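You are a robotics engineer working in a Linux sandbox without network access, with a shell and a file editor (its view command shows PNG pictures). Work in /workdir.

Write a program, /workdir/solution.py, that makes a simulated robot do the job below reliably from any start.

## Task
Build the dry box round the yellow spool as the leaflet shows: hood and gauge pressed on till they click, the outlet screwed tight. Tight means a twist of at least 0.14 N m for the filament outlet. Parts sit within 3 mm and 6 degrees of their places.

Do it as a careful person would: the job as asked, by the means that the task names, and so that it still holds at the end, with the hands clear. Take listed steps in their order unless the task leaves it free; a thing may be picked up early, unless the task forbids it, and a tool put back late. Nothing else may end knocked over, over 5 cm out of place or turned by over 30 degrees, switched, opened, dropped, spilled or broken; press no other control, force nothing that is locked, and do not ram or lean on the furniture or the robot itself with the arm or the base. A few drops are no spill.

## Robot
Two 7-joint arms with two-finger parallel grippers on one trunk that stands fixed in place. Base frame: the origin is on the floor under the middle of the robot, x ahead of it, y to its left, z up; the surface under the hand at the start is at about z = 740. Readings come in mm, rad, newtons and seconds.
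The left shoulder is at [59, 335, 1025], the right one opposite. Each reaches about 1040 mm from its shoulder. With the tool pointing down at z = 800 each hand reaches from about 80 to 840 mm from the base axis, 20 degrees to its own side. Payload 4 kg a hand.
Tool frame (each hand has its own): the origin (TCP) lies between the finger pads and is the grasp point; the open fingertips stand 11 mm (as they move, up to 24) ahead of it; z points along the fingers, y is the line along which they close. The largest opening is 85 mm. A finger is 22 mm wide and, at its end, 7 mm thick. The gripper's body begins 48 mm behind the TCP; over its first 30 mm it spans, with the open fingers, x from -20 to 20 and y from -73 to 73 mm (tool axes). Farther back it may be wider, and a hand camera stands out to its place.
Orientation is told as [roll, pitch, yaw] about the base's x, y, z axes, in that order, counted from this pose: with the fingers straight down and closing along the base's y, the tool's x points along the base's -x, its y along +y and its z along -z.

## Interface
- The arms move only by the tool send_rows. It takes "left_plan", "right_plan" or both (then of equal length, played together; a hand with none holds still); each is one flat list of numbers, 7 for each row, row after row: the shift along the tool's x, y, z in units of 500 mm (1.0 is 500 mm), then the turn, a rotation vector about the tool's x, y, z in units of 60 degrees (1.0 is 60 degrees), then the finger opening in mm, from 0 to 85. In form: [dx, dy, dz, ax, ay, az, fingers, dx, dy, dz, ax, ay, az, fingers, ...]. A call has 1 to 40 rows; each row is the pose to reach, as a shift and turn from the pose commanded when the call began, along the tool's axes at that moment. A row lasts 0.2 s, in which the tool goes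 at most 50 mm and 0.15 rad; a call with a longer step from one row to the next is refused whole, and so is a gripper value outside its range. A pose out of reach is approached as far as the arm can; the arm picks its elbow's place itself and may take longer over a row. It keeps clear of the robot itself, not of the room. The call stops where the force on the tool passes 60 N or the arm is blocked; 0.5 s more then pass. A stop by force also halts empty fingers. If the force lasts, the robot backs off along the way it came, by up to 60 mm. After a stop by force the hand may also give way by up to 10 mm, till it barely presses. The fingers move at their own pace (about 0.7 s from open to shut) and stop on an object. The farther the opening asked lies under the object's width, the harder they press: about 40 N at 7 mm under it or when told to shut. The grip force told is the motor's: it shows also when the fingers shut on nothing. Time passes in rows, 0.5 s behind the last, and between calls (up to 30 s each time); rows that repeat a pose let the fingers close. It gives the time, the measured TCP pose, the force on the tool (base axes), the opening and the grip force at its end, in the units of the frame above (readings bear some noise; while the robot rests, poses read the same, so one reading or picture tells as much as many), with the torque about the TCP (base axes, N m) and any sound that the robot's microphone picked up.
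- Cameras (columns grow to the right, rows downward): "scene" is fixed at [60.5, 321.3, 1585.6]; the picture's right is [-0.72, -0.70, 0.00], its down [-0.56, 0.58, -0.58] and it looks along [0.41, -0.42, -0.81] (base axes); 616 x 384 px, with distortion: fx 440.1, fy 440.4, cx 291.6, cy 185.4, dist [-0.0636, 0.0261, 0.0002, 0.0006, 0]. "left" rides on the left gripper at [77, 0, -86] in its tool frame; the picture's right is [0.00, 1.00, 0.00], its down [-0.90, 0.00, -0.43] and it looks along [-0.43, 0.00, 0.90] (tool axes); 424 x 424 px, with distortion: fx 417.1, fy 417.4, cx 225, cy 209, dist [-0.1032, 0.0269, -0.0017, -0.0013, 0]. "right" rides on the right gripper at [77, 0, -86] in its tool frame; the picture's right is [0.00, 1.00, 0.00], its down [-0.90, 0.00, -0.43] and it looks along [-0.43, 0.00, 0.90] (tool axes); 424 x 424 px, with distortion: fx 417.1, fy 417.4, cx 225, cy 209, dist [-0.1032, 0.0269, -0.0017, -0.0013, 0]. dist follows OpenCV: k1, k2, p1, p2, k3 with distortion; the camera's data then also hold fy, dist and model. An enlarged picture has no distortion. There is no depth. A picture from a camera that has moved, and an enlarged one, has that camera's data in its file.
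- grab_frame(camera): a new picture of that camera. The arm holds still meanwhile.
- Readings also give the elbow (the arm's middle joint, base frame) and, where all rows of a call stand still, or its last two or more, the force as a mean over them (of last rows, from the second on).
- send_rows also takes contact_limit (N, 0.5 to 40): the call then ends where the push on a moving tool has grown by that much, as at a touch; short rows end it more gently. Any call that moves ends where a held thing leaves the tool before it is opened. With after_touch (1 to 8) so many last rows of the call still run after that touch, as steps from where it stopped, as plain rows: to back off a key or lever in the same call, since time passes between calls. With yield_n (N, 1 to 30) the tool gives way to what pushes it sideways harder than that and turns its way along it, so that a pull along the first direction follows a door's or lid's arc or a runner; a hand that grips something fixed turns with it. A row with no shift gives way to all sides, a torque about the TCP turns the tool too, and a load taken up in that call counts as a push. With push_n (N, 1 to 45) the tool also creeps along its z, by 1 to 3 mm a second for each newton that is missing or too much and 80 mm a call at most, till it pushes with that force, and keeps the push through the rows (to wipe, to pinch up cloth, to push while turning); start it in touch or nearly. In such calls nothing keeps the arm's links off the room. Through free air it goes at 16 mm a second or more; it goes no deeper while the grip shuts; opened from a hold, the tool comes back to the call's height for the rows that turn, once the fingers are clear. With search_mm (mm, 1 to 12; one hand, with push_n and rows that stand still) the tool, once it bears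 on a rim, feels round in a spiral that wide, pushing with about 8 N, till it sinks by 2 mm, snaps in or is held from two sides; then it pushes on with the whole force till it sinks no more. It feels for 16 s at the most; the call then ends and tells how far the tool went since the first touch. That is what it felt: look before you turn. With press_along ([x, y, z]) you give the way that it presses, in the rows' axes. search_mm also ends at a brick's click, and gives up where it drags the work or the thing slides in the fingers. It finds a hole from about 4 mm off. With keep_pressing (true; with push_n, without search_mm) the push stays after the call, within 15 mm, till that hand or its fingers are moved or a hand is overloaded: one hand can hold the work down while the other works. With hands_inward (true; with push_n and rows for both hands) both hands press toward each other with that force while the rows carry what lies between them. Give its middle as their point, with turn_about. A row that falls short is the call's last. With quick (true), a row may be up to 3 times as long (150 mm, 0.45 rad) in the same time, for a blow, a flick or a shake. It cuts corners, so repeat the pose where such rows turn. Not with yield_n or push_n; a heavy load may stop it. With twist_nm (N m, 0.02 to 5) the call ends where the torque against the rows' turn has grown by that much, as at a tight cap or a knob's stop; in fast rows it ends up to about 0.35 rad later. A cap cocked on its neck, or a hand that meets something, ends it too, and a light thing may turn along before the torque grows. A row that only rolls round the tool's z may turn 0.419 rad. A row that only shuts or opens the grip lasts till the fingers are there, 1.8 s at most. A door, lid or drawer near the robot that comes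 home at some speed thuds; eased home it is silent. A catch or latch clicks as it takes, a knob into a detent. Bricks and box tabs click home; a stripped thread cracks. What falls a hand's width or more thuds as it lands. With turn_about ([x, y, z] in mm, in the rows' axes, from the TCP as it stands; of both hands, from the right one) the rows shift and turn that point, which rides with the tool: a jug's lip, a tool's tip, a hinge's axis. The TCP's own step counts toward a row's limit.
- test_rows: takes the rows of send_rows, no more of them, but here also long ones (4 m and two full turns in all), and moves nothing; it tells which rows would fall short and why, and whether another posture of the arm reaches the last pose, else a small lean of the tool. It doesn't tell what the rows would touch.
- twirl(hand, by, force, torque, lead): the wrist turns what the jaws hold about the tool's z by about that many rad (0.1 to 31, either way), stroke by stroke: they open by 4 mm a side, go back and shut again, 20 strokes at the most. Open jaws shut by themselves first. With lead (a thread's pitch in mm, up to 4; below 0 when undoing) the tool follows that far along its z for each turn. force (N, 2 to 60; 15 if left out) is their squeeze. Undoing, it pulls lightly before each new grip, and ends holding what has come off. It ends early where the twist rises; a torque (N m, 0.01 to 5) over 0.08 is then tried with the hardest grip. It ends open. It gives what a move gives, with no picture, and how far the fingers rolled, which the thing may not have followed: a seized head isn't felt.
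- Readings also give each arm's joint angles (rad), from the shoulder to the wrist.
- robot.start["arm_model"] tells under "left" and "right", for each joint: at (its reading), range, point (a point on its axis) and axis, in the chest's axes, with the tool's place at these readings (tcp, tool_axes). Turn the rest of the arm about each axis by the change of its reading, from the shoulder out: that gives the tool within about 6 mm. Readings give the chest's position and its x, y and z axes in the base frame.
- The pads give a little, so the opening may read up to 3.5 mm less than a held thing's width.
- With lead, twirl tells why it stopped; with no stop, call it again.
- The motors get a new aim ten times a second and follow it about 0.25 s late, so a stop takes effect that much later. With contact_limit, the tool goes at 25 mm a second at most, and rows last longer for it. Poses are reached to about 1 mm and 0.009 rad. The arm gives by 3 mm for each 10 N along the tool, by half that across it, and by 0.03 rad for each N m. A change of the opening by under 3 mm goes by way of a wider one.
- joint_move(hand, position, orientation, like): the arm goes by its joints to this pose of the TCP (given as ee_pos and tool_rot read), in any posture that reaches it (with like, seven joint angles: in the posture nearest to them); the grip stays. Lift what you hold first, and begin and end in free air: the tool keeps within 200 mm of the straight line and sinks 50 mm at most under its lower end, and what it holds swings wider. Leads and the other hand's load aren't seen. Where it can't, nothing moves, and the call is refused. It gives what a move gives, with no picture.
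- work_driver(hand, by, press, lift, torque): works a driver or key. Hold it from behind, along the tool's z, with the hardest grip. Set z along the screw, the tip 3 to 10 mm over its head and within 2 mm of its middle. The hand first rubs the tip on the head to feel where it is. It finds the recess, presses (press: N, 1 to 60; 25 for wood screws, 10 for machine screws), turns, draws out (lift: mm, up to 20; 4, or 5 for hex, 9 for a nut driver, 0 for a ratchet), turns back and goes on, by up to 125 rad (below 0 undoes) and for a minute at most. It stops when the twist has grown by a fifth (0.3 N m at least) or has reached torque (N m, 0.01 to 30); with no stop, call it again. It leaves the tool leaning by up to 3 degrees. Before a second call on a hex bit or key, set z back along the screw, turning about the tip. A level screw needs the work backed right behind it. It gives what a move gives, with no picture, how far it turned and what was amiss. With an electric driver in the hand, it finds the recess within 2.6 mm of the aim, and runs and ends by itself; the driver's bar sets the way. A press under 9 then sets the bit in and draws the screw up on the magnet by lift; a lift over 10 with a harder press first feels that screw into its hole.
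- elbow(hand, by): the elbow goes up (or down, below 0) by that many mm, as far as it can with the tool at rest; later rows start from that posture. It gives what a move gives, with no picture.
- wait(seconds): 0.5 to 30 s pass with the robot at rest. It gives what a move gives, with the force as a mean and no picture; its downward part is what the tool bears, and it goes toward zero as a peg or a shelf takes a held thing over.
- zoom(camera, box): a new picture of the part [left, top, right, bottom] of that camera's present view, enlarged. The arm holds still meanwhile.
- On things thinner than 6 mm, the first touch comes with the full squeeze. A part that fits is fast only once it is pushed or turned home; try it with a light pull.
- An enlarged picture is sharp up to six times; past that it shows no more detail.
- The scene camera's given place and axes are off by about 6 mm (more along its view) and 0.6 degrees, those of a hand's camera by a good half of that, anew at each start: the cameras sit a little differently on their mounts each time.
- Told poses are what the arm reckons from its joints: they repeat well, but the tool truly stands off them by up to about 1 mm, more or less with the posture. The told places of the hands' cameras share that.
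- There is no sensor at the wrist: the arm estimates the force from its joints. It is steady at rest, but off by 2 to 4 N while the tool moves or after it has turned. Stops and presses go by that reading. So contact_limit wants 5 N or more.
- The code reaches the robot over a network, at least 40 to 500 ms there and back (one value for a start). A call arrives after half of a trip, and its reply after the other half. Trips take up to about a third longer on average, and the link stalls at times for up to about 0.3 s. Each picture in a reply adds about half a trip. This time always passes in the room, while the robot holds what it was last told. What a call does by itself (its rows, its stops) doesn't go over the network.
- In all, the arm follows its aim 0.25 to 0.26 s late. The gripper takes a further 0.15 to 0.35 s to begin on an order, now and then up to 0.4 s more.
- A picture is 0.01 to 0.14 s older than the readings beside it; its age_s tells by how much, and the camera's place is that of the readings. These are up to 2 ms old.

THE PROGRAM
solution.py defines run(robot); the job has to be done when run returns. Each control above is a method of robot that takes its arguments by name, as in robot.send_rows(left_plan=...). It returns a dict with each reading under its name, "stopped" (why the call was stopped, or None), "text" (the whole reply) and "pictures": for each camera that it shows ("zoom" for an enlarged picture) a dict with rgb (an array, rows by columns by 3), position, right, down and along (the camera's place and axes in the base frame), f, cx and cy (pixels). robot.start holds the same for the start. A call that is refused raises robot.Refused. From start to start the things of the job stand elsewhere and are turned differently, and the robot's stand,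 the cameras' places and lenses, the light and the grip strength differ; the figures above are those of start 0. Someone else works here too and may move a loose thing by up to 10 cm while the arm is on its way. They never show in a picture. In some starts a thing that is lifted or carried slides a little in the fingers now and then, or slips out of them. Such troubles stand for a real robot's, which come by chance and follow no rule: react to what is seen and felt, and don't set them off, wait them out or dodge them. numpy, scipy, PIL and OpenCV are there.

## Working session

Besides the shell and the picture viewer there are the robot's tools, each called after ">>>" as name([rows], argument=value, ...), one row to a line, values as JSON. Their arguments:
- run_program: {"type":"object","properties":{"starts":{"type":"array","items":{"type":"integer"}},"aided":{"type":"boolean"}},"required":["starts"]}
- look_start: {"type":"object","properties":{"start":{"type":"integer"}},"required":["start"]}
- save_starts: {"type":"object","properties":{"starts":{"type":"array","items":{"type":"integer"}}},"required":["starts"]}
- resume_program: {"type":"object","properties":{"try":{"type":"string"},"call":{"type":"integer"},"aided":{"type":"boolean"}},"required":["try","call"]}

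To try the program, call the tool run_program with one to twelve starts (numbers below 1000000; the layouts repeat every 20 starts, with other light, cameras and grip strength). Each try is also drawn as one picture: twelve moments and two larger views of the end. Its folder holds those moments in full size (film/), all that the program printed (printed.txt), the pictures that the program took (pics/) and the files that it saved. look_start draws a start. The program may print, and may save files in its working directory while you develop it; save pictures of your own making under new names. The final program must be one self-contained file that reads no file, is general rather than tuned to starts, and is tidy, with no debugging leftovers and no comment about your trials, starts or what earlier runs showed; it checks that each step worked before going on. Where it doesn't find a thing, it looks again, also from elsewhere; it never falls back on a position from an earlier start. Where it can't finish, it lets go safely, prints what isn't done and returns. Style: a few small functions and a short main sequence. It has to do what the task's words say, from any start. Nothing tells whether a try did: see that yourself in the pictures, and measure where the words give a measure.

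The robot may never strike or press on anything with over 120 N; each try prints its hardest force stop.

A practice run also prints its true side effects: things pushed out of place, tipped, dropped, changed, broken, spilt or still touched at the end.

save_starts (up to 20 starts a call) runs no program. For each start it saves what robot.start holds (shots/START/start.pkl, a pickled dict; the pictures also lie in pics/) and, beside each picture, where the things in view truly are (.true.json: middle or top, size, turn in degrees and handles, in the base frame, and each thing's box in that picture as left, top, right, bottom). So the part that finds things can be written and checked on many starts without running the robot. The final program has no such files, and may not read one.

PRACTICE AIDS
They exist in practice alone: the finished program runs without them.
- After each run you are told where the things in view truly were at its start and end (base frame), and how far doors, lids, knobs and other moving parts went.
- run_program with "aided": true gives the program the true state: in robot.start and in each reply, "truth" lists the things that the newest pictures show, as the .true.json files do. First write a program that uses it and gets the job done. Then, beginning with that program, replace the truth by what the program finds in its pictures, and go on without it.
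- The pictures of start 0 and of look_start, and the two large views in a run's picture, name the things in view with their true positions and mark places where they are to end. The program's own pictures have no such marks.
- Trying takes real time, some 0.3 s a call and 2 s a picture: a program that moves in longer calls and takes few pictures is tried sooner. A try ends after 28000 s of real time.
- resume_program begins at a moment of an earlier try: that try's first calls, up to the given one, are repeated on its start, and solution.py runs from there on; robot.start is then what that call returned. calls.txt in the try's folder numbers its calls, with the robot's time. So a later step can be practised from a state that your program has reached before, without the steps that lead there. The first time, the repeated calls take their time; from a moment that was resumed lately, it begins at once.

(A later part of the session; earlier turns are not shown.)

```bash
cd /workdir; cat src/a_head.py src/b_things.py src/d_arm.py
```

```text
"""Build the filament dry box: pod, rollers, spool, hood, gauge and outlet, in the leaflet's order.

Lengths are in mm, angles in rad. A pose is a 4 x 4 matrix. A thing's frame has its origin in the
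middle of its underside and z up. A hand's frame has its origin at the TCP, z up along the wrist,
y along the closing line, and the camera on its -x side.
"""
from contextlib import suppress
from dataclasses import dataclass, field, replace
from itertools import chain, product
from operator import itemgetter

import cv2
import numpy as np
from numpy.linalg import inv, norm
from scipy.ndimage import map_coordinates
from scipy.spatial.transform import Rotation

PI = np.pi
TABLE = 740.0
TIGHT = 0.2  # N m: the twist that the outlet is given, well above the 0.14 asked for
TO_TOOL = np.array([-1.0, 1.0, -1.0])  # hand axes to the robot's tool axes
first = itemgetter(0)


class Trouble(Exception):
    """A step did not go as it should, and can be tried again."""


class Failure(Exception):
    """The job cannot be finished."""


# ---------------------------------------------------------------- geometry

def pose(x=0.0, y=0.0, z=0.0, yaw=0.0, pitch=0.0, roll=0.0):
    T = np.eye(4)
    T[:3, :3] = Rotation.from_euler('xyz', [roll, pitch, yaw]).as_matrix()
    T[:3, 3] = x, y, z
    return T


def apply(T, points):
    return points @ T[:3, :3].T + T[:3, 3]


def raised(T, dz):
    return pose(z=dz) @ T


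def wrap(angle):
    return (angle + PI) % (2 * PI) - PI


def lean_of(T):
    """The rotation vector that tips the vertical onto the pose's z axis."""
    axis = np.cross([0, 0, 1], T[:3, 2])
    return axis * np.arctan2(norm(axis), T[2, 2]) / max(norm(axis), 1e-9)


def tilt_of(T):
    return np.arccos(np.clip(T[2, 2], -1, 1))


def yaw_of(T):
    R = Rotation.from_rotvec(-lean_of(T)).as_matrix() @ T[:3, :3]
    return np.arctan2(R[1, 0], R[0, 0])


def turned(T, rotvec, pivot):
    M = np.eye(4)
    M[:3, :3] = Rotation.from_rotvec(rotvec).as_matrix()
    M[:3, 3] = pivot - M[:3, :3] @ pivot
    return M @ T


def between(A, B, t):
    M = turned(A, Rotation.from_matrix(B[:3, :3] @ A[:3, :3].T).as_rotvec() * t, A[:3, 3])
    M[:3, 3] += (B - A)[:3, 3] * t
    return M


def gap(A, B):
    return norm((B - A)[:3, 3])


def angle(A, B):
    return np.arccos(np.clip((np.sum(A[:3, :3] * B[:3, :3]) - 1) / 2, -1, 1))


def in_steps(poses, step, turn=0.13):
    """The poses after the first, with more put in wherever the way between two is too long."""
    out = []
    for A, B in zip(poses, poses[1:]):
        n = int(max(gap(A, B) / step, angle(A, B) / turn)) + 1
        out += [between(A, B, k / n) for k in range(1, n + 1)]
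    return out


def grid(xs, ys, zs):
    return np.stack(np.meshgrid(xs, ys, zs, indexing='ij'), axis=-1).squeeze()


def block(length, width, z0, z1, x=0.0, y=0.0, n=2):
    """The corners of a box, or a lattice of n points a side through it."""
    sides = (np.linspace(x - length / 2, x + length / 2, n), np.linspace(y - width / 2, y + width / 2, n),
             np.linspace(z0, z1, n))
    return np.array(list(product(*sides)))


def disc(diameter, *heights, x=0.0):
    a = np.linspace(0, 2 * PI, 48, endpoint=False)
    return np.array([[x + diameter / 2 * np.cos(t), diameter / 2 * np.sin(t), z] for z in heights for t in a])


def wheel(diameter, axis_z, *offsets, axis='x'):
    """Circles round a level axis."""
    return disc(diameter, *offsets)[:, [2, 1, 0] if axis == 'x' else [0, 2, 1]] + [0, 0, axis_z]


def tip_length(opening):
    """How far the fingertips stand below the TCP."""
    return 57.15 * np.sqrt(1 - (opening / 114.3 - 0.085) ** 2) - 31.9


def hand_blocks(opening, n=2):
    """Pads, fingers, knuckles, body, plug, camera and wrist, in the hand's frame."""
    tip, half = -tip_length(opening), opening / 2
    fingers = [b for s in (-1, 1) for b in (block(22, 7, tip, tip + 38, 0, s * (half + 3.5), n),
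                                            block(24, 8, tip + 12, tip + 45, 0, s * (half + 11), n),
                                            block(40, 32, tip + 42, 50, 0, s * (half + 15), n))]
    return fingers + [block(42, 124 + opening / 4, 48, 95, n=n), block(26, 60, 82, 122, 43, n=n), block(40, 40, 76, 120, -80, n=n),
                      disc(82, *np.linspace(90, 320, n)), block(44, 98, 142, 180, -60, n=n)]


# ---------------------------------------------------------------- how the things look

@dataclass(frozen=True)
class Colour:
    """Tones are log ratios against the wood of the table."""
    edge: tuple             # weights of red, green and blue whose sum falls off at its edge
    blueness: tuple = (-9, 9)
    redness: tuple = (-9, 9)
    lightness: tuple = (-9, 9)
    either: bool = False    # whether what lies behind it is as often lighter as darker


WHITE = Colour((-0.4, 0, 1), (0.2, 0.85), (-9, 0.1), (0.05, 9))
PALE = Colour((-0.4, 0, 1), (-0.05, 0.85), (-9, 0.07), (-0.8, 9), either=True)
SLATE = Colour((-1, 0, 0.4), (0.25, 0.85), (-9, 0.1), (-9, -0.05))
DARK = Colour((-1, 0, 0.4), (-0.25, 0.85), (-9, 0.25), (-9, -0.12))
BLACK = Colour((-0.5, -0.5, 0), (-9, 9), (-9, 0.3), (-9, -0.1))
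ORANGE = Colour((1, 0, -1), (-9, -0.35), (0.12, 0.75))
RED = Colour((1, -1, 0), (-9, 9), (0.42, 9))
BLUE = Colour((-1, 0, 1), (0.58, 9), either=True)
YELLOW = Colour((0, 1, -1), (-9, -0.45), (-9, 0.22))
BRASS = Colour((1, 0, -0.5), (-9, 9), (-9, 0.4), (-0.7, 9), either=True)
THREAD = Colour((1, 0, -1), (-9, -0.42))
COLLET = Colour((-0.5, -0.5, 0), (-0.42, 0.85))
STEEL = Colour((-1, 0, 0.3))
HOLE = Colour((-0.3, -0.3, -0.3))
RIDGE = Colour((0.3, 0.3, 0.3))
PLATE = Colour((-1, 0, 1), (0.1, 9))
GLASS = Colour((-1, 0, 1), (0.12, 0.8), (-9, 0.1))


@dataclass
class Mark:
    """A convex piece of a thing. One without a colour only hides the others."""
    colour: Colour
    points: np.ndarray
    layer: int = 0          # marks of a lower layer always lie behind


@dataclass
class Look:
    marks: list
    patch: tuple            # the middle of the patch of colour that gives the thing away
    radius: float           # of that patch
    colours: tuple          # of that patch
    headings: np.ndarray    # the yaws to try
    tilts: tuple = ()       # how it may lie when it has fallen, rolled about its x axis
    face: str = ''          # what shows on its top
    hollow: float = 0.0     # the share of the patch's radius that is a hole
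    loose: bool = True      # whether it may come to lie anyhow
    axle: str = ''          # the level axis, if any, about which a turn does not show
    trim: list = ()         # finer marks, to measure it by from near

    @property
    def points(self):
        return np.concatenate([m.points for m in self.marks if m.colour])

    @property
    def middle(self):
        return (self.points.min(0) + self.points.max(0)) / 2

    def lowest(self, T):
        return apply(T, self.points)[:, 2].min()


def yaws(n, span):
    return np.arange(n) * span / n


def pad(side):
    """An open finger's pad, with its rounded tip."""
    rim = [(s * (6.13 + 4.82 * np.cos(a)), -6.18 - 4.82 * np.sin(a)) for s in (-1, 1) for a in np.linspace(0, PI / 2, 7)]
    return np.array([[x, side * y, z] for x, z in [*rim, (-10.95, 22), (10.95, 22)] for y in (42.6, 49.2)])


FINGERS = [m for s in (-1, 1) for m in (Mark(STEEL, pad(s)), Mark(None, block(24, 12, 1, 34, 0, s * 54.5)),
                                        Mark(None, block(40, 32, 22, 50, 0, s * 57)))]
FORKS = [block(18, 6, 10, 40, x, y) for x in (-42, 42) for y in (-29, 29)]
HANDLE = np.r_[block(35, 15.6, 176.6, 198.4, 4.1), block(32.6, 13.2, 176.6, 199.5, 4.1)]
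FALLEN = (0.4, 0.75, 1.15, PI / 2, PI)
LOOKS = {
    'base': Look([Mark(DARK, np.r_[block(167.5, 82.8, 1.2, 9), block(165.5, 80.8, 0, 10)]),
                  *[Mark(None, b) for b in (block(154, 70, 10, 19), *FORKS)]],
                 (0, 0, 10), 80, (SLATE,), yaws(48, PI), loose=False,
                 trim=[Mark(PLATE, block(166, 82, 10, 10), -3), Mark(RIDGE, disc(50.4, 15), -2), Mark(HOLE, disc(47.5, 15), -1),
                       *[Mark(RIDGE, block(150, 1.7, 19.5, 19.5, y=y), -1) for y in (-32.2, 32.2)],
                       *[Mark(RIDGE, block(1.7, 66, 19.5, 19.5, x), -1) for x in (-74.1, 74.1)], *[Mark(None, b) for b in FORKS]]),
    'stand': Look([Mark(BLACK, disc(9, 14))], (0, 0, 14), 5, (BLACK,), [0], loose=False),
    'pod': Look([Mark(PALE, np.r_[disc(43.9, 14.1, 17.3), disc(42.6, 18)]), Mark(ORANGE, disc(43.8, 0.6, 14))],
                (0, 0, 12), 22, (WHITE, ORANGE), [0], FALLEN, 'dots'),
    'roller': Look([*[Mark(RED, wheel(25.8, 13, 24.3 * s, 25 * s)) for s in (-1, 1)], Mark(RED, wheel(19.7, 13, -24.3, 24.3)),
                    *[Mark(None, wheel(8, 13, 25 * s, 32 * s)) for s in (-1, 1)]], (0, 0, 13), 25, (RED,), yaws(18, PI), axle='x'),
    'spool': Look([*[Mark(BLACK, wheel(139.8, 70, 20 * s, 22 * s, axis='y')) for s in (-1, 1)],
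                   Mark(YELLOW, wheel(122.3, 70, -20, 20, axis='y'))], (0, 0, 90), 55, (YELLOW,), yaws(36, PI), (PI / 2,), axle='y'),
    'hood': Look([Mark(WHITE, disc(49, 176.6, 177.5, x=-50)), Mark(HOLE, disc(38.5, 177.5, x=-50)), Mark(BLACK, HANDLE),
                  Mark(BRASS, disc(21.4, 176.6, 179.7, x=54)), Mark(HOLE, disc(12.3, 179.7, x=54))],
                 (-50, 0, 178), 25, (WHITE,), yaws(72, 2 * PI), (PI / 2, -PI / 2), hollow=0.72),
    'gauge': Look([Mark(PALE, np.r_[disc(45.1, 8.5, 18.6), disc(44.4, 19)]), Mark(PALE, disc(38, 0.7, 8.5))],
                  (0, 0, 12), 22, (WHITE,), [0], FALLEN, 'digits'),
    'outlet': Look([Mark(BLUE, disc(26.1, 8.9, 19.8)), Mark(COLLET, disc(10.2, 27, 29.8)), Mark(None, disc(11, 19.8, 26)),
                    Mark(THREAD, disc(8.5, 0, 8.9))], (0, 0, 14), 13, (BLUE,), [0], (0.75, PI / 2, 2.35, PI), 'collet'),
}
LYING = {
    'spool': Look([*LOOKS['spool'].marks[::2], Mark(GLASS, wheel(139.8, 70, 20, 22, axis='y')),
                   Mark(HOLE, wheel(52, 70, 22, axis='y'), 1)], (0, 22, 70), 70, (GLASS,), [0]),
    'hood': Look([Mark(GLASS, block(161, 77, 0, 177)), Mark(BLACK, HANDLE, 1)], (0, 0, 88), 95, (GLASS,), yaws(72, 2 * PI)),
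}


def lies_flat(name, T):
    """Whether this is a large part that has fallen onto its broad side."""
    return name in LYING and abs(T[2, 1]) > 0.7


def look_of(name, T):
    return (LYING if lies_flat(name, T) else LOOKS)[name]


# ---------------------------------------------------------------- how the things are handled

def turns(n, axis_z=0.0, pitches=(0,), rolls=(0,)):
    """Even turns about the vertical, each with these tips about a point at the given height."""
    return [pose(z=axis_z, yaw=a, pitch=b, roll=c) @ pose(z=-axis_z) for a, b, c in product(yaws(n, 2 * PI), pitches, rolls)]


@dataclass
class Kind:
    size: tuple                 # length, width and height
    grasp: tuple = (0, 0, 0)    # where the TCP holds it
    turns: list = None          # turns that leave it the same
    width: float = 0.0          # between the pads
    release: float = 0.0        # the opening that lets it go
    over: float = 45.0          # this high above its seat it clears the work
    entry: float = 12.0         # from this high above its seat it may touch
    creep: float = 2.5          # the length of one step down from there
    click: float = 0.0          # if it clicks home: the hardest push to try, in N
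    play: float = 2.0           # if not: how far above its seat it may come to bear
    pace: float = 21.0          # how far it is carried in one row
    rest: float = 0.0           # its underside above the table, as it is laid out
    solids: list = None         # what it takes up, where one box is too rough
    lying: tuple = ()           # for a large part on its side: the width between the pads, and the hand's poses


KINDS = {
    'base': Kind((168, 84, 40), solids=[block(168, 84, 0, 16), *FORKS]),
    'leaflet': Kind((420, 193, 265)),
    'chock': Kind((112, 64, 26)),
    'stand': Kind((36, 36, 14)),
    'pod': Kind((44, 44, 18), (0, 0, 30), turns(24), 44, 52, 45, 9),
    'roller': Kind((64, 26, 26), (0, 0, 32), turns(2, 13, rolls=(0, -0.22, 0.22)), 20, 27, 35, 13),
    'spool': Kind((140, 44, 140), (0, 0, 128), turns(2, 70, (0, -0.3, 0.3, -0.55, 0.55)), 44, 62, 35, 20,
                  play=9, pace=11, rest=7, solids=[wheel(140, 70, -22, 22, axis='y')],
                  lying=(46.4, [t @ pose(0, 24.3, 116.8, roll=-PI / 2) @ pose(yaw=a)
                                for t in turns(1, 70, yaws(8, 2 * PI)) for a in (0, PI)])),
    'hood': Kind((161, 77, 200), (4, 0, 202.5), turns(1), 16, 40, 176, 14, click=24, solids=[block(161, 77, 0, 179), HANDLE],
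                 lying=(35, [pose(2, 0, 190, roll=s * a) @ pose(z=tip_length(35) - 7, yaw=b * PI / 2)
                             for a, b, s in product((0.5, 0.75, 1, 1.25), (-1, 1), (-1, 1))])),
    'gauge': Kind((45, 45, 19), (0, 0, 31.5), turns(24), 45, 55, 45, 11, 1.4, click=10),
    'outlet': Kind((26, 26, 31), (0, 0, 32), turns(24), 26, 36, 40, 7, 1.4),
}


@dataclass(eq=False)
class Thing:
    name: str
    host: 'Thing' = None                        # what it goes onto
    seats: list = field(default_factory=list)   # its equally good places, in the host's frame
    seat: np.ndarray = None                     # the one that it has been fitted to
    seen: np.ndarray = None                     # till then: where it was last seen

    @property
    def kind(self):
        return KINDS[self.name]

    @property
    def T(self):
        return self.seen if self.seat is None else self.host.T @ self.seat

    @T.setter
    def T(self, T):
        if self.seat is None:
            self.seen = T
        else:
            self.host.T = T @ inv(self.seat)

    @property
    def middle(self):
        return (self.T @ pose(z=self.kind.size[2] / 2))[:3, 3]

    def top(self, points, margin):
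        """How high it reaches at each of these places, if it is widened by the margin."""
        (length, width, height), T = self.kind.size, self.T
        level, tops = pose(*T[:3, 3], yaw_of(T)), np.full(points.shape[:-1], -np.inf)
        x, y, _ = np.moveaxis(apply(inv(level), points), -1, 0)
        if self.name == 'leaflet':  # its origin is under its front edge, from where it leans back
            return np.where((abs(x) < length / 2 + margin) & (y > -margin), TABLE + np.minimum(2 * (y + margin), height), tops)
        for solid in self.kind.solids or [block(length, width, 0, height)]:
            corners = apply(inv(level) @ T, solid)
            (x0, y0, _), (x1, y1, z1) = corners.min(0) - margin, corners.max(0) + [margin, margin, T[2, 3]]
            tops = np.where((x > x0) & (x < x1) & (y > y0) & (y < y1), np.maximum(tops, z1), tops)
        return tops


def kit():
    """The base, and the parts in the order of the leaflet."""
    base = Thing('base')
    hood = Thing('hood', base, [pose(z=10, yaw=a) for a in (0, PI)])
    return base, [
        Thing('pod', base, [pose(z=10, yaw=a + b) for a in (-PI / 2, PI / 2) for b in (0, -0.25, 0.25)]),
        *[Thing('roller', base, [pose(x, 0, 21, a) for x in (-42, 42) for a in (-PI / 2, PI / 2)]) for _ in range(2)],
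        Thing('spool', base, [pose(z=32) @ turn for turn in KINDS['spool'].turns]),
        hood,
        Thing('gauge', hood, [pose(-50, 0, 171.5, a + b) for a in (0, PI) for b in (0, -0.3, 0.3, -0.6, 0.6)]),
        Thing('outlet', hood, [pose(54, 0, 177, a + PI / 4) for a in (0, PI)])]


# ---------------------------------------------------------------- the arms

class Arm:
    """One arm: its readings, its reach, its basic moves and its camera."""
    UPPER, FORE, WRIST, REACH = 420.8, 314.3, 310.0, 718.0

    def __init__(self, robot, name):
        self.robot, self.name = robot, name
        self.side = s = 1 if name == 'left' else -1
        self.shoulder = np.array([60.0, 330.0 * s, 1025.0])
        self.parking = pose(380, 520 * s, 1100, 1.6 * s)
        self.vantages = [pose(x, y * s, 1170, yaw * s, 0.1) for x, y, yaw in (
            (350, 250, 0.15), (350, 40, -0.1), (450, 330, 1.3), (560, 120, 2.6), (450, 330, -1.2))]
        self.mount, self.wood = CAMERA, np.full(3, 150.0)
        self.load, self.grip = None, np.eye(4)  # what is held, and its pose in the hand
        self.heard, self.balked = [], []  # sounds, and poses that it was kept from reaching
        self.stuck = False  # whether its joints have come to an end
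        self.read(robot.start)
        self.aim, self.opening = self.T, 85.0

    def read(self, reply):
        roll, pitch, yaw = reply[f'{self.name}_tool_rot']
        self.T = pose(*reply[f'{self.name}_ee_pos'], yaw, pitch, roll)
        self.lift_force = reply.get(f'{self.name}_mean force', reply[f'{self.name}_contact_force'])[2]
        self.width = reply[f'{self.name}_gripper_width']
        self.joints = reply[f'{self.name}_joint angles']
        self.heard += [s for line in reply['text'].splitlines() if line.startswith('heard:')
                       for s in line[6:].strip().split(', ')]
        return reply

    # ---- reach

    def azimuth(self, T):
        return np.arctan2(*(T[:3, 3] - self.shoulder)[1::-1])

    def twist(self, T):
        """The hand's yaw against the arm's plane; the last joint stops near 0 and 2 pi."""
        return (yaw_of(T) - self.azimuth(T)) % (2 * PI)

    def stretch(self, T):
        return norm(T[:3, 3] + self.WRIST * T[:3, 2] - self.shoulder)

    def reaches(self, T):
        v, d = T[:3, 3] + self.WRIST * T[:3, 2] - self.shoulder, self.stretch(T)
        if d > self.REACH:
            return False
        bend = np.arccos(np.clip((self.FORE ** 2 + d * d - self.UPPER ** 2) / (2 * self.FORE * d), -1, 1))
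        rise = np.arcsin(v[2] / d) - bend
        forearm = np.r_[v[:2] / norm(v[:2]) * np.cos(rise), np.sin(rise)]
        return -forearm @ T[:3, 2] > np.cos(1.97)

    def leaned(self, T):
        """The pose, leaned about the foot of the load as far as it takes to be in reach."""
        a, pivot = self.azimuth(T), (T @ self.grip)[:3, 3]
        for lean in np.arange(0, 0.7, 0.005):
            L = turned(T, lean * np.array([np.sin(a), -np.cos(a), 0]), pivot)
            if self.reaches(L):
                break
        return L

    def contorted(self):
        """Whether the elbow or the wrist has wandered far from the plain elbow-up posture."""
        return max(np.abs([self.joints[0] + self.side * self.azimuth(self.T), self.joints[2], self.joints[4]])) > 1.3

    # ---- moves

    def sweep(self, goal, bow):
        """Poses from here to the goal, bowed aside, turning the way round that the wrist allows."""
        now = PI - self.side * self.joints[6]
        now += wrap(self.twist(self.aim) - now)
        turn, a, b = self.twist(goal) - now, self.aim[:3, 3], goal[:3, 3]
        if abs(wrap(turn)) < 0.15:
            turn = wrap(turn)
        poses = []
        for t in np.linspace(0, 1, int(max((norm((b - a)[:2]) + norm(bow)) / 20, abs(turn) / 0.12, angle(self.aim, goal) / 0.12)) + 2):
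            p = a + (b - a) * t + 4 * t * (1 - t) * bow
            T = pose(*p, self.azimuth(pose(*p)) + now + turn * t)
            poses.append(turned(T, lean_of(self.aim) * (1 - t) + lean_of(goal) * t, p))
        return np.array(poses)

    def follow(self, poses, opening=None, pressing=False, **options):
        """Play the poses as rows. Tells whether a touch that was asked for has ended them."""
        self.opening = self.opening if opening is None else opening
        for i in range(0, len(poses), 40):
            rows = []
            for T in poses[i:i + 40]:
                D = inv(self.aim) @ T
                turn = Rotation.from_matrix(D[:3, :3]).as_rotvec()
                rows += [*(D[:3, 3] * TO_TOOL / 500), *(turn * TO_TOOL / (PI / 3)), self.opening]
            reply = self.read(self.robot.send_rows(**{f'{self.name}_plan': [float(v) for v in rows]}, **options))
            stop = reply['stopped'] or not pressing and gap(self.T, T) > 14 and f'the {self.name} hand fell short'
            self.aim = self.T if stop else T
            if stop and 'asked' in stop:
                return True
            if stop:
                self.balked.append(poses[-1])
                self.stuck = 'force' not in stop and 'held thing' not in stop
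                raise Trouble(stop.split(';')[0])
        if not pressing:  # in free air the measured pose keeps the reckoned aim from drifting
            self.aim = between(self.aim, self.T, 0.5)
        return False

    def go(self, *goals, step=None, **options):
        """Straight through the goals, leaning where the arm is too short, and come to rest."""
        step = step or (self.load.kind.pace if self.load else 42)
        poses = [self.leaned(T) for T in in_steps([self.aim, *goals], step)]
        return self.follow(in_steps([self.aim, *poses, poses[-1]], 48, 0.145), **options)

    def fingers(self, opening, **options):
        self.follow([self.aim] * 2, opening, **options)

    def stroke(self, start, by, torque):
        """Turn what stands between the fingers, beginning at this pose. Tells whether the twist has risen to the torque."""
        self.go(start, step=8, opening=38)
        reply = self.read(self.robot.twirl(hand=self.name, by=by, force=8.0, torque=torque, lead=1.5))
        self.aim = self.T
        return 'twist' in reply['text']

    def swing_aside(self):
        """Rise above everything, then go to the side by the joints, into the plain elbow-up posture."""
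        T, self.stuck = raised(self.parking, 60 * bool(self.load)), False
        with suppress(Trouble):
            self.go(pose(*self.T[:2, 3], max(T[2, 3], self.T[2, 3]), yaw_of(self.T)))
        like = np.array([-self.side * self.azimuth(T), 0.3, 0, 1.4, 0, 1.4, self.side * (PI - self.twist(T))])
        self.read(self.robot.joint_move(hand=self.name, position=T[:3, 3].tolist(), orientation=[0.0, 0.0, float(yaw_of(T))],
                                        like=like.tolist()))
        self.aim = self.T

    # ---- the camera

    def picture(self, box=(0, 0, 424, 424)):
        return self.robot.zoom(camera=self.name, box=[int(b) for b in box])['pictures']['zoom']

    def view_of(self, picture, past_load=True):
        """The picture, seen from where the hand stands now, without what the fingers and their load hide."""
        hand = self.T.copy()
        hand[:3, :3] = np.transpose([picture[k] for k in ('right', 'down', 'along')]) @ CAMERA[:3, :3].T
        view = View(picture, hand, self.mount, self.wood)
        if self.load and past_load:
            view.hide(hand @ self.grip, LOOKS[self.load.name].marks)
        view.hide(hand, [Mark(None, b) for b in hand_blocks(self.width)[:6]])
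        return view

    def look(self, points=None, margin=18, past_load=True):
        """The whole view, or an enlarged one of these points."""
        if points is None:
            return self.view_of(self.picture(), past_load)
        lens, q = self.robot.start['pictures'][self.name], apply(inv(self.T @ self.mount), points)
        u = np.clip(0.97 * lens['f'] * q[:, :2] / np.maximum(q[:, 2:], 20) + [lens['cx'], lens['cy']], 0, 424)
        half = np.clip(np.ptp(u, axis=0).max() / 2 + margin * lens['f'] / norm(q.mean(0)), 36, 212)
        middle = np.clip((u.min(0) + u.max(0)) / 2, half, 424 - half)
        return self.view_of(self.picture([*middle - half, *middle + half]), past_load)

    def finger_pictures(self):
        return [self.picture((left, 264, left + 160, 424)) for left in (0, 264)]

    def take_wood(self, picture):
        """Take the table's colour in this picture as the measure of all others."""
        view = self.view_of(picture)
        u = view.project(block(300, 600, TABLE, TABLE, 450, n=30))
        rgb = np.transpose([sample(view.rgb[..., c], u) for c in range(3)])[sample(view.hidden, u, 1) == 0] * self.wood
        self.wood = np.median(rgb[rgb[:, 0] > min(1.3, np.median(rgb[:, 0] / (rgb[:, 2] + 1))) * rgb[:, 2]], axis=0)
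```

```bash
cd /workdir; cat src/e_scene.py src/c_see.py; cat src/z_log.py; cat dev/sum.sh; ls runs | tail -30
```

```text
# ---------------------------------------------------------------- what stands where

class Scene:
    def __init__(self):
        self.base, self.parts = kit()
        self.leaflet, self.chock, self.stand = Thing('leaflet'), Thing('chock'), Thing('stand')

    def named(self, name):
        return next(p for p in self.parts if p.name == name)

    def known(self):
        return [t for t in (self.base, *self.parts, self.leaflet, self.chock, self.stand) if t.T is not None]

    def built(self):
        return [self.base] + [p for p in self.parts if p.seat is not None]

    def floor(self, arm, hands, opening, margin, ignore=()):
        """For each pose, the TCP's height at which the hand or its load would touch something below."""
        shape = np.concatenate(hand_blocks(opening, 4))
        if arm.load and arm.load not in ignore:
            length, width, height = arm.load.kind.size
            shape = np.r_[shape, apply(arm.grip, block(length, width, 0, height, n=4))]
        points = np.array([apply(H, shape) for H in hands])
        tops = [t.top(points, margin) for t in self.known() if t is not arm.load and t not in ignore]
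        below = np.max([np.full(points.shape[:2], TABLE + 1), *tops], axis=0)
        return (below - points[..., 2]).max(axis=1) + np.array(hands)[:, 2, 3]

    def look_of(self, thing, T):
        """How the thing looks in this pose, with what has been fitted onto it."""
        look = look_of(thing.name, T)
        covers = [Mark(None, apply(p.seat, m.points)) for p in self.parts if p.host is thing and p.seat is not None
                  for m in LOOKS[p.name].marks]
        return replace(look, marks=look.marks + covers, trim=look.trim and look.trim + covers, loose=look.loose and thing.seat is None)

    def may_be(self, thing, place, eye):
        """Whether what shows at this place is neither a drawing on the leaflet, nor within the base's plate, nor a part like it."""
        sight = np.linspace(eye, place, 30)
        if self.leaflet.T is not None and (self.leaflet.top(sight, 8) > sight[:, 2]).any():
            return False
        if thing.host and self.base.T is not None and self.base.top(place, -6) > 0 and place[2] < TABLE + 16:
            return False
        alike = [p for p in self.parts if p is not thing and p.T is not None and LOOKS[p.name].radius == LOOKS[thing.name].radius
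                 and LOOKS[p.name].colours[0] == LOOKS[thing.name].colours[0]]
        return all(norm(apply(p.T, LOOKS[p.name].middle) - place) > 20 for p in alike)

    def sightings(self, view, thing):
        """The ways in which the thing may lie in this picture, on the table or on its host, the upright ones first."""
        host = thing.host
        for tilt in (0,) if thing.T is None or thing.seat is not None else (0, *LOOKS[thing.name].tilts):
            look = self.look_of(thing, pose(roll=tilt))
            if thing.seat is None:
                yield from search(view, look, TABLE + thing.kind.rest, tilt, lambda p: self.may_be(thing, p, view.eye))
            if host and host.T is not None and thing.T is not None:
                yield from search(view, look, (host.T @ thing.seats[0])[2, 3], tilt,
                                  lambda p: host.top(p, 10) > 0 and self.may_be(thing, p, view.eye))

    def examine(self, arm, thing, T):
        """Look closely for the thing at about this pose. Returns likeness and pose."""
        look, best = self.look_of(thing, T), (0, None)
        view = arm.look(apply(T, look.points))
        for score, T in chain([settle(view, T, look)], self.sightings(view, thing)):
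            middle = apply(T, look_of(thing.name, T).middle)
            if score > best[0] and self.may_be(thing, middle, view.eye) and view.face_fits(T, look.face):
                best = score, T
                if score > GOOD and tilt_of(T) < 0.1:
                    break
        return best

    def find(self, arm, view, thing):
        """Search a whole view for the thing, and examine the likeliest places. Returns likeness and pose."""
        best, tried = (0, None), []
        for score, T in sorted(self.sightings(view, thing), key=first, reverse=True):
            u = view.project(apply(T, look_of(thing.name, T).middle))
            if score > 0.45 and best[0] < GOOD and len(tried) < 3 and all(norm(u - v) > 20 for v in tried):
                tried.append(u)
                best = max(best, self.examine(arm, thing, T), key=first)
        return best

    def spot(self, arm, thing):
        """Look for the thing where it was, and else in the whole view. Tells whether it is found."""
        best = self.examine(arm, thing, thing.T)
        if best[0] < GOOD:
            best = max(best, self.find(arm, arm.look(), thing), key=first)
        if best[0] > FAIR:
            thing.T = best[1]
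        return best[0] > FAIR

    def track(self, arm, host):
        """Measure a host anew by what shows of it beside the fingers and the parts. Tells whether it is still there."""
        look = self.look_of(host, host.T)
        share, T = lock(arm.look(apply(host.T, look.points)), host.T, look.trim or look.marks)
        found = share > (0.17 if gap(T, host.T) < 2.5 else 0.33)
        if found:
            host.T = T
        return found

    def check_grip(self, arm):
        """Make sure that the part is still held, and measure how it sits in the fingers."""
        look = look_of(arm.load.name, arm.T @ arm.grip)
        view = arm.look(apply(arm.T @ arm.grip, look.points), 14, past_load=False)
        share, T = fit_in_hand(view, view.hand @ arm.grip, look)
        if share > 0.3:
            arm.grip = inv(view.hand) @ T
        else:
            arm.fingers(0)
        if arm.width < 8:
            raise Trouble('it has slipped out')

    def sits_well(self, arm, part, seat):
        """Whether the part is seen in its seat."""
        self.track(arm, part.host)
        look, T = LOOKS[part.name], part.host.T @ seat
        score, seen = settle(arm.look(apply(T, look.points), 12), T, look)
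        return score > 0.4 and norm(apply(seen, look.points) - apply(T, look.points), axis=1).max() < 4.4


# ---------------------------------------------------------------- pictures

CAMERA = pose(-77, 0, 87, PI / 2, 0, PI - 0.4451)  # in the hand's frame: x right, y down, z along the view
GOOD, FAIR = 0.72, 0.52  # likenesses that end a search, and that are the least to go by
SLIDES = [*product([0], (4, 0, -4, -8, -12, -16, -20), [0]), *product((-12, -6, 6, 12), (0, -12), [0]),
          *product((-5, 0, 5), [0], (-0.2, 0.2))]  # how a held part may have moved: ahead, up, and about the closing line


def hull(pixels):
    return cv2.convexHull(pixels.astype(np.float32), returnPoints=False)[:, 0]


def sample(image, pixels, outside=0.0):
    return map_coordinates(image, [pixels[..., 1], pixels[..., 0]], order=1, cval=outside)


class View:
    """A picture from a hand's camera, and where things fall in it."""

    def __init__(self, picture, hand, mount, wood):
        self.rgb = cv2.GaussianBlur((picture['rgb'] / wood).astype(np.float32), (0, 0), 0.7)
        self.logs = np.log(self.rgb + 0.03)
        self.tones = self.logs @ np.float32([[-1, 1, 0], [0, -1, 1], [1, 0, 0]])
        self.f, self.centre = picture['f'], np.array([picture['cx'], picture['cy']])
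        self.hand, self.camera = hand, hand @ mount
        self.to_camera, self.eye = inv(self.camera), self.camera[:3, 3]
        self.hidden, self.maps = np.zeros(self.rgb.shape[:2], np.float32), {}

    def project(self, points):
        q = apply(self.to_camera, points)
        return self.f * q[..., :2] / np.maximum(q[..., 2:], 5) + self.centre

    def scale(self, point):
        """Pixels to a mm at this place."""
        return self.f / norm(point - self.eye)

    def hide(self, T, marks):
        for mark in marks:
            u = np.clip(self.project(apply(T, mark.points)), -4000, 4000)
            cv2.fillConvexPoly(self.hidden, np.round(u[hull(u)]).astype(np.int32), float(mark.colour is not HOLE))

    def map(self, colour):
        """How well each pixel fits the colour, and its shade, which falls off at that colour's edges."""
        if colour not in self.maps:
            low, high = np.float32([colour.blueness, colour.redness, colour.lightness]).T
            fit = np.clip(np.minimum(self.tones - low, high - self.tones) / 0.14 + 0.5, 0, 1).prod(axis=-1)
            self.maps[colour] = fit, self.logs @ np.float32(colour.edge)
        return self.maps[colour]

    def outline(self, points, spacing):
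        """Places along the outline of a convex solid, their pixels, and the outward normals in the picture."""
        u = self.project(points)
        a = hull(u)
        b = np.roll(a, -1)
        side = u[b] - u[a]
        length = norm(side, axis=1) + 1e-9
        end = np.cumsum(length)
        s = np.arange(0, end[-1], max(min(spacing, end[-1] / 12), end[-1] / 500))
        k = np.searchsorted(end, s)
        t = ((end[k] - s) / length[k])[:, None]
        places = points[a[k]] * t + points[b[k]] * (1 - t)
        return places, self.project(places), side[k, ::-1] * [1, -1] / length[k, None]

    def outlines(self, T, marks, reach):
        """The marks' outlines, without what a nearer mark hides or what has the same colour right behind it."""
        marks = sorted(marks, key=lambda m: (m.layer, -norm(apply(T, m.points.mean(0)) - self.eye)))
        lines = [self.outline(apply(T, m.points), 1.5 * reach) for m in marks]
        for i, (mark, (places, u, normals)) in enumerate(zip(marks, lines)):
            if mark.colour:
                free, sides = np.ones(len(u), bool), np.array([u - reach * normals, u + 1.5 * normals])
                for k, (other, (_, v, out)) in enumerate(zip(marks, lines)):
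                    inner, outer = (sides @ out.T - (v * out).sum(1)).max(-1) < 0.5
                    if k < i:
                        free[outer] = other.colour not in (None, mark.colour)
                    elif k > i:
                        free[inner | outer] = False
                yield mark.colour, places[free], u[free], normals[free]

    def likeness(self, T, marks, shifts, tolerance):
        """For each shift of the marks, the share of their outlines that has its colour within and an edge across."""
        reach = max(1.7, tolerance * self.scale(apply(T, marks[0].points.mean(0))))
        hits, count = 0.0, 1.0
        for colour, places, _, normals in self.outlines(T, marks, reach):
            (fit, shade), u = self.map(colour), self.project(places + shifts[:, None])
            inner, outer, seen = u - reach * normals, u + reach * normals, 1 - sample(self.hidden, u, 1)
            contrast = np.clip((sample(shade, inner, -9) - sample(shade, outer, 9)) / 0.25, 0, 1)
            hits, count = hits + (sample(fit, inner) * contrast * seen).sum(1), count + (0.4 + 0.6 * seen).sum(1)
        return hits / count

    def match(self, poses, marks, shifts, tolerance):
        """The likeliest of these poses, each with each of the shifts."""
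        scores = np.array([self.likeness(T, marks, shifts, tolerance) for T in poses])
        i, k = np.unravel_index(scores.argmax(), scores.shape)
        return pose(*shifts[k]) @ poses[i], scores[i, k]

    def edges(self, T, marks, reach):
        """Look across the marks' outlines for their edges: places, normals, offsets in pixels, contrasts."""
        found, steps = [], np.arange(-reach - 1.5, reach + 1.6, 0.5)
        for colour, places, u, normals in self.outlines(T, marks, 2):
            across, i = u[:, None] + normals[:, None] * steps[:, None], np.arange(len(u))
            values = np.dstack([sample(self.rgb[..., c], across, np.nan) for c in range(3)])
            change = np.nan_to_num(values[:, :-4] - values[:, 4:]) * (sample(self.hidden, across[:, 2:-2], 1) < 0.01)[..., None]
            fall = 0.6 * norm(change, axis=-1) if colour.either else change @ colour.edge
            k = np.clip(np.argmax(fall * np.exp(-(steps[2:-2] / reach) ** 2), axis=1), 1, len(steps) - 6)
            a, b, c = fall[i, k - 1], fall[i, k], fall[i, k + 1]
            offsets = steps[k + 2] + 0.25 * np.clip((a - c) / np.minimum(a - 2 * b + c, -1e-6), -3, 3)
            contrasts, seen = np.maximum(b, 0) * (b > 0.97 * np.maximum(a, c)), sample(self.hidden, u, 1) < 0.01
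            found.append([v[seen] for v in (places, normals, offsets, contrasts)])
        return [np.concatenate(v) for v in zip(*found)]

    def shows(self, colour, points):
        return sample(self.map(colour)[0], self.project(points)).mean() > 0.4

    def face_fits(self, T, face):
        """Whether the side of a thing that is turned to the camera shows this face, if it is the top, and else none."""
        sight = apply(inv(T), self.eye)
        steep = abs(sight[2] - 12) / norm(sight)
        if face == 'collet':  # seen aslant, its knob also hides the root of the far stem
            colour, tip, root = (COLLET, 28.5, 7) if sight[2] > 12 else (THREAD, 1.5, 22)
            return self.shows(colour, apply(T, disc(7, tip))) and (not 0.22 < steep < 0.75 or self.shows(BLUE, apply(T, disc(3, root))))
        if not face or steep < 0.55:
            return True
        u = self.project(apply(T, grid(*[np.arange(-11, 11.1, 0.5)] * 2, 18.5 * (sight[2] > 0))))
        redness, lightness = sample(self.tones[..., 1], u), sample(self.tones[..., 2], u)
        dots = np.mean(redness > np.median(redness) + 0.08) > 0.06
        digits = np.mean(lightness < np.median(lightness) - 0.2) > 0.03
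        return ('dots' if dots else 'digits' if digits else '') == (face if sight[2] > 0 else '')


def refine(views, T, marks, frame, slack, reaches):
    """Move the marks from this pose onto their edges; the slack tells how freely along and about each axis of the frame.

    Returns the share of the outlines that then lies on edges, in the direction where it is least, and the new pose.
    """
    state, local, prior = np.zeros(6), inv(frame) @ T, 1 / np.square(slack)
    for reach in np.repeat(reaches, 2):
        found = []
        for view in views:
            radius = max(2.0, reach * view.scale(apply(T, marks[0].points.mean(0))))
            places, normals, offsets, contrasts = view.edges(T, marks, radius)
            q = apply(view.to_camera, places)
            pull = np.c_[normals, -(normals * q[:, :2]).sum(1) / q[:, 2]] * view.f / q[:, 2:] @ (view.to_camera @ frame)[:3, :3]
            rows = np.c_[pull, np.cross(apply(inv(frame), places) - state[:3], pull)]
            found.append((rows / radius * 4, offsets / radius * 4, contrasts ** 2 / (contrasts ** 2 + 0.001), normals))
        J, e, sure, normals = map(np.concatenate, zip(*found))
        step = np.zeros(6)
        for _ in range(6):
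            W = J.T * (0.2 * sure / (1 + (e - J @ step) ** 2) ** 2)
            step = np.linalg.solve(W @ J + np.diag(prior), W @ e - prior * state)
        state += step
        T = frame @ pose(*state[:3]) @ turned(local, state[3:], np.zeros(3))
    facing = (normals @ [[1, 0.71, 0, -0.71], [0, 0.71, 1, 0.71]]) ** 2
    return min(sure * (abs(e - J @ step) < 2.5) @ facing / (facing.sum(0) + 6)), T


def settle(view, T, look):
    """Fit a thing at rest: on the level where it is thought to be, or else free in height and tilt. Returns likeness and pose."""
    frame, best = pose(*apply(T, np.array(look.patch)), yaw_of(T)), None
    tips = [1e-4 if axis == look.axle else 0.3 for axis in 'xy']
    large = look.loose and look.radius > 60
    for slack in ([8, 8, 1e-3, 1e-4, 1e-4, 0.2], [8, 8, 15, *tips, 0.2])[:1 + look.loose]:
        T = refine([view], T, look.marks, frame, slack, (12, 8) * large + (5, 2.5, 1.2, 0.6))[1]
        score, sunk = view.likeness(T, look.marks, np.zeros((1, 3)), 0.8)[0], max(0, TABLE - look.lowest(T))
        if best is None or sunk < (12 if large else 4) and score > best[0] + 0.15 * (tilt_of(best[1]) < 0.1):
            sight = view.eye - frame[:3, 3]
            best = score, pose(*sight / sight[2] * sunk) @ T
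    if look.trim and view.scale(T[:3, 3]) > 1.2:
        share, T = lock(view, T, look.trim)
        return share + 0.25, T
    return best


def lock(view, T, marks):
    """Fit a thing that stands level within a few mm of this pose. Returns share and pose."""
    shifts = grid(*[np.arange(-7, 7.1)] * 2, 0).reshape(-1, 3)
    T = view.match([T @ pose(yaw=a) for a in (0, -0.02, 0.02)], marks, shifts, 0.8)[0]
    return refine([view], T, marks, T, [4, 4, 1e-3, 1e-4, 1e-4, 0.05], (1.2, 0.6))


def patches(view, look, height):
    """The places at this height that have the thing's colours in them and not round them, the clearest first."""
    step = max(look.radius / 8, 1.5)
    places = grid(np.arange(180, 880, step), np.arange(-620, 420, step), height)
    u = view.project(places)
    fit = np.max([sample(view.map(c)[0] * (1 - view.hidden), u) for c in look.colours], axis=0)
    if look.hollow:  # a thin ring on a ground of its own colour
        shade = sample(view.map(look.colours[0])[1], u)
        fit *= np.clip(cv2.morphologyEx(shade, cv2.MORPH_TOPHAT, np.ones((5, 5))) / 0.15, 0, 1)
    radii = norm(grid(*[np.arange(-12, 13) * step] * 2, 0), axis=-1) / look.radius
    inner, outer = (radii >= look.hollow) & (radii < 1), (radii > 1.15) & (radii < 1.5)
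    response = cv2.filter2D(fit, -1, inner / inner.sum() - outer / outer.sum())
    peaks = (response == cv2.dilate(response, np.ones((13, 13)))) & (response > 0.08)
    return places[peaks][np.argsort(-response[peaks])]


def search(view, look, level, tilt, allowed):
    """Look for a thing that lies on this level with this tilt. Yields likenesses and poses."""
    tolerance, patch, large = 2 + look.radius / 40, np.array(look.patch), look.radius > 40
    lies = [pose(yaw=a, roll=tilt) for a in (yaws(20, 2 * PI) if 0 < tilt < PI and not large else look.headings)]
    lies = [raised(L, level - (look.lowest(L) if tilt else 0)) for L in lies]
    middles, span = [apply(L, patch) for L in lies], 1.3 * tolerance * (np.arange(-7, 8) if large else np.arange(-3, 4))
    for place in [p for p in patches(view, look, middles[0][2]) if allowed(p)][:5]:
        for _ in range(1 + large):
            poses = [pose(*place - m) @ L for L, m in zip(lies, middles)]
            T, score = view.match(poses, look.marks, grid(span, span, 0).reshape(-1, 3), tolerance)
            place = apply(T, patch)
        if score > 0.3:
            yield settle(view, T, look)


def fit_in_hand(view, T, look):
    """Fit a held part: where it was in the fingers, or else slid, or else turned between them. Returns share and pose."""
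    middle, across, fine = apply(T, look.middle), view.hand[:3, 1], max(0.5, look.radius / 40)
    frame = pose(*middle - view.hand[:3, 3]) @ view.hand
    share, seen = refine([view], T, look.marks, frame, [1.5, 0.5, 0.2, 0.008, 0.002, 0.004], (2, 1, fine))
    options = [(share + 0.1 * (norm(apply(seen, look.middle) - middle) < 2), seen)]
    for x, z, pitch in SLIDES if options[0][0] < 0.85 else ():
        start = pose(*view.hand[:3, 0] * x + [0, 0, z]) @ turned(T, pitch * across, middle)
        slack = [6 if x or pitch else 1.2, 0.5, 5, 0.008, abs(pitch) + 0.002, 0.004]
        share, seen = refine([view], start, look.marks, frame, slack, (4, 2, 1, fine))
        options.append((share - 0.06 * bool(x) - (0.1 if angle(T, seen) > 0.08 else 1) * bool(pitch), seen))
    share, seen = max(options, key=first)
    shift, turn = apply(seen, look.middle) - middle, Rotation.from_matrix(seen[:3, :3] @ T[:3, :3].T).as_rotvec()
    return share, pose(*shift - across * (shift @ across)) @ turned(T, across * (turn @ across), middle)  # as the pads allow


def find_mount(views):
    """The camera's true pose on the hand, from where the open fingers show in its pictures."""
    shifts = grid(*[np.arange(-10, 10.1, 1.25)] * 2, np.arange(-22, 27, 2)).reshape(-1, 3) @ -CAMERA[:3, :3].T
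    T = pose(*shifts[np.argmax(sum(v.likeness(np.eye(4), FINGERS, shifts, 1.2) for v in views))])
    return inv(refine(views, T, FINGERS, T @ CAMERA, [4] * 3 + [0.006] * 3, (2, 1, 0.5, 0.4, 0.4))[1]) @ CAMERA


def find_leaflet(views):
    """The line on the table with paper behind it and none before it or beside it. Returns likeness and pose."""
    places = grid(np.arange(400, 900, 5), np.arange(-550, 550, 5), TABLE)
    seen = [sample(1 - v.hidden, v.project(places)) for v in views]
    paper = sum(s * sample(v.map(WHITE)[0], v.project(places)) for s, v in zip(seen, views)) / (sum(seen) + 0.01)
    options = []
    for yaw in np.arange(-0.5, 0.51, 0.04) - PI / 2:
        x, y, _ = np.moveaxis(apply(pose(yaw=-yaw), grid(*[np.arange(-250, 251, 5)] * 2, 0)), -1, 0)
        inner = (abs(x) < 210) & (y > 0) & (y < 30)
        outer = (abs(x) < 240) & (abs(y) < 30) & ~inner
        response = cv2.filter2D(paper, -1, inner / inner.sum() - outer / outer.sum(), borderType=cv2.BORDER_CONSTANT)
        options.append((response.max(), pose(*places.reshape(-1, 3)[response.argmax()], yaw)))
    return max(options, key=first)




# ================================================================ development log
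import pickle, time, traceback
NAMES = {'base': 'dry box base', 'pod': 'desiccant pod', 'roller': 'spool roller', 'spool': 'small filament spool', 'hood': 'dry box hood',
         'gauge': 'humidity gauge', 'outlet': 'filament outlet', 'leaflet': 'dry box leaflet', 'chock': 'spool chock', 'stand': 'outlet stand'}
HALF = {'base': 20, 'pod': 9, 'roller': 13, 'spool': 70, 'hood': 100, 'gauge': 9.5, 'outlet': 14, 'leaflet': 133, 'stand': 7, 'chock': 13}
DATA, LOG, JL, SPY = [], [], [], []
np.set_printoptions(suppress=True, linewidth=200, precision=1)
def log(*a): LOG.append(f'{SPY[0].n:4d} {SPY[0].now:6.1f} ' + ' '.join(str(x) for x in a))
def err(name, T, frame=np.eye(4)):
    if T is None: return 'none'
    c = apply(T, np.array([0, 0, HALF[name]])); ts = [t for t in SPY[0].truth if t['name'] == NAMES[name]]
    s = f'{np.round(c).astype(int)} yaw {np.degrees(yaw_of(T)):.0f} tilt {np.degrees(tilt_of(T)):.0f}'
    if not ts: return s
    t = min(ts, key=lambda t: norm(t['centre'] - c)); dy = np.degrees(wrap(2 * (yaw_of(T) - np.radians(t['yaw'] + 90 * (name == 'roller')))) / 2)
    return s + f" ERR {(c - t['centre']) @ frame[:3, :3]} {'' if name in ('pod', 'gauge', 'outlet', 'stand') else round(dy, 1)} truetilt {t['tilt']}"
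def traced(cls, name, show):
    f = getattr(cls, name) if cls else globals()[name]
    def g(*a, **k):
        out = f(*a, **k); show(a, out); return out
    setattr(cls, name, g) if cls else globals().__setitem__(name, g)
def keep(a, view):
    arm = a[0]; DATA.append(dict(n=SPY[0].n, hand=arm.name, T=arm.T, width=arm.width, load=arm.load and arm.load.name, grip=arm.grip, pic=a[1], truth=SPY[0].truth,
                                 mount=arm.mount, wood=arm.wood, things=[(t.name, t.T, t.seat) for t in SPY[0].job.scene.known()]))
LAST = {}
traced(Arm, 'view_of', keep)
traced(Job, '__init__', lambda a, o: setattr(SPY[0], 'job', a[0]))
traced(None, 'refine', lambda a, o: LAST.update(refine=o))
traced(None, 'settle', lambda a, o: LAST.update(settle=o))
traced(None, 'fit_in_hand', lambda a, o: LAST.update(hand=o))
traced(None, 'find_mount', lambda a, o: log('mount', (inv(CAMERA) @ o)[:3, 3], Rotation.from_matrix((inv(CAMERA) @ o)[:3, :3]).as_rotvec() * 1000, 'share %.2f' % LAST['refine'][0]))
traced(None, 'find_leaflet', lambda a, o: log('leaflet %.2f' % o[0], err('leaflet', o[1] @ pose(y=96))))
traced(Scene, 'examine', lambda a, o: log('   examine', a[2].name, '%.2f' % o[0], err(a[2].name, o[1])))
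traced(Scene, 'track', lambda a, o: log('   track', a[2].name, o, '%.2f' % LAST['refine'][0], err(a[2].name, LAST['refine'][1], a[1].T)))
traced(Scene, 'check_grip', lambda a, o: log('   grip %.2f' % LAST['hand'][0], a[1].grip[:3, 3], 'lean', np.degrees(lean_of(a[1].grip))[:2], 'w', a[1].width, err(a[1].load.name, a[1].T @ a[1].grip, a[1].T).partition('ERR')[2]))
traced(Scene, 'sits_well', lambda a, o: log('SITS', a[2].name, o, '%.2f' % LAST['settle'][0], (inv(a[2].host.T @ a[3]) @ LAST['settle'][1])[:3, 3], err(a[2].name, a[2].host.T @ a[3])))
traced(Job, 'survey', lambda a, o: log('SURVEY done'))
traced(Job, 'lower', lambda a, o: log('  LOWER', a[2].name, o, 'proud', round((a[1].T @ a[1].grip - a[3])[2, 3], 1), 'F', a[1].lift_force, 'lag', (a[1].T - a[1].aim)[:3, 3], 'stretch', round(a[1].stretch(a[1].T))))
traced(Job, 'approach', lambda a, o: log('PICK', a[1].name, o.arm.name, np.round(o.hand[:3, 3]), 'twist', round(o.arm.twist(o.hand), 2), 'lean', round(tilt_of(o.hand), 2), 'cost', round(o.cost), o.final))
_print = print
def print(*a): log('PRINT', *a); _print(*a)
class Spy:
    def __init__(s, robot): s.r = robot; s.start = robot.start; s.Refused = robot.Refused; s.now = 0; s.n = 0; s.truth = []; SPY.append(s)
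    def __getattr__(s, name):
        def f(**k):
            o = getattr(s.r, name)(**k); s.now = o.get('time', s.now); s.n += 1
            if name == 'zoom': s.truth = o.get('truth', [])
            odd = [l[:110] for l in o['text'].split('\n') if not l.startswith(('time', 'left_', 'right_', 'chest', 'stops so', 'strokes')) and 'joints allow' not in l]
            if name != 'zoom':
                h = 'left' if 'left' in str(k) else 'right'
                JL.append(f"{s.n} {name[:5]} {h[0]} {np.round(o[h + '_ee_pos']).astype(int)} {np.round(o[h + '_tool_rot'], 2).tolist()} q {np.round(o[h + '_joint angles'], 2).tolist()} w {o[h + '_gripper_width']} F {o[h + '_contact_force']}")
                if odd: log('      ', name, odd, o[h + '_ee_pos'])
            elif 'heard' in o['text']: log('      ', name, [l for l in odd if 'heard' in l])
            return o
        return f
_run = run
def run(robot):
    t0 = time.time()
    try: _run(Spy(robot))
    except Exception: traceback.print_exc(); LOG.append(traceback.format_exc())
    finally:
        pickle.dump(DATA, open('data.pkl', 'wb')); open('log.txt', 'w').write('\n'.join(LOG) + '\n'); open('joints.txt', 'w').write('\n'.join(JL) + '\n'); _print('real', round(time.time() - t0), 'pics', len(DATA))
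#!/bin/sh
# sum.sh RUN: troubles and odd things of a logged batch
for d in /workdir/runs/$1_start*; do echo "== ${d##*/} $(tail -1 $d/printed.txt)"; grep -E "PRINT|thud|pop|crack|SITS.*False|PICK.*False|LOWER.*False|track.*False|Traceback|stopped" $d/log.txt | grep -v "is built\|held thing left the tool; \|as asked" | cut -c1-170; done
050_start88
050_start92
050_start93
050_start96
050_start97
051_start100
051_start101
051_start102
051_start103
051_start104
051_start105
051_start106
051_start107
051_start108
051_start109
051_start110
051_start111
052_start112
052_start113
052_start114
052_start115
052_start116
052_start117
052_start118
052_start119
052_start123
052_start125
052_start128
052_start131
053_start116
```

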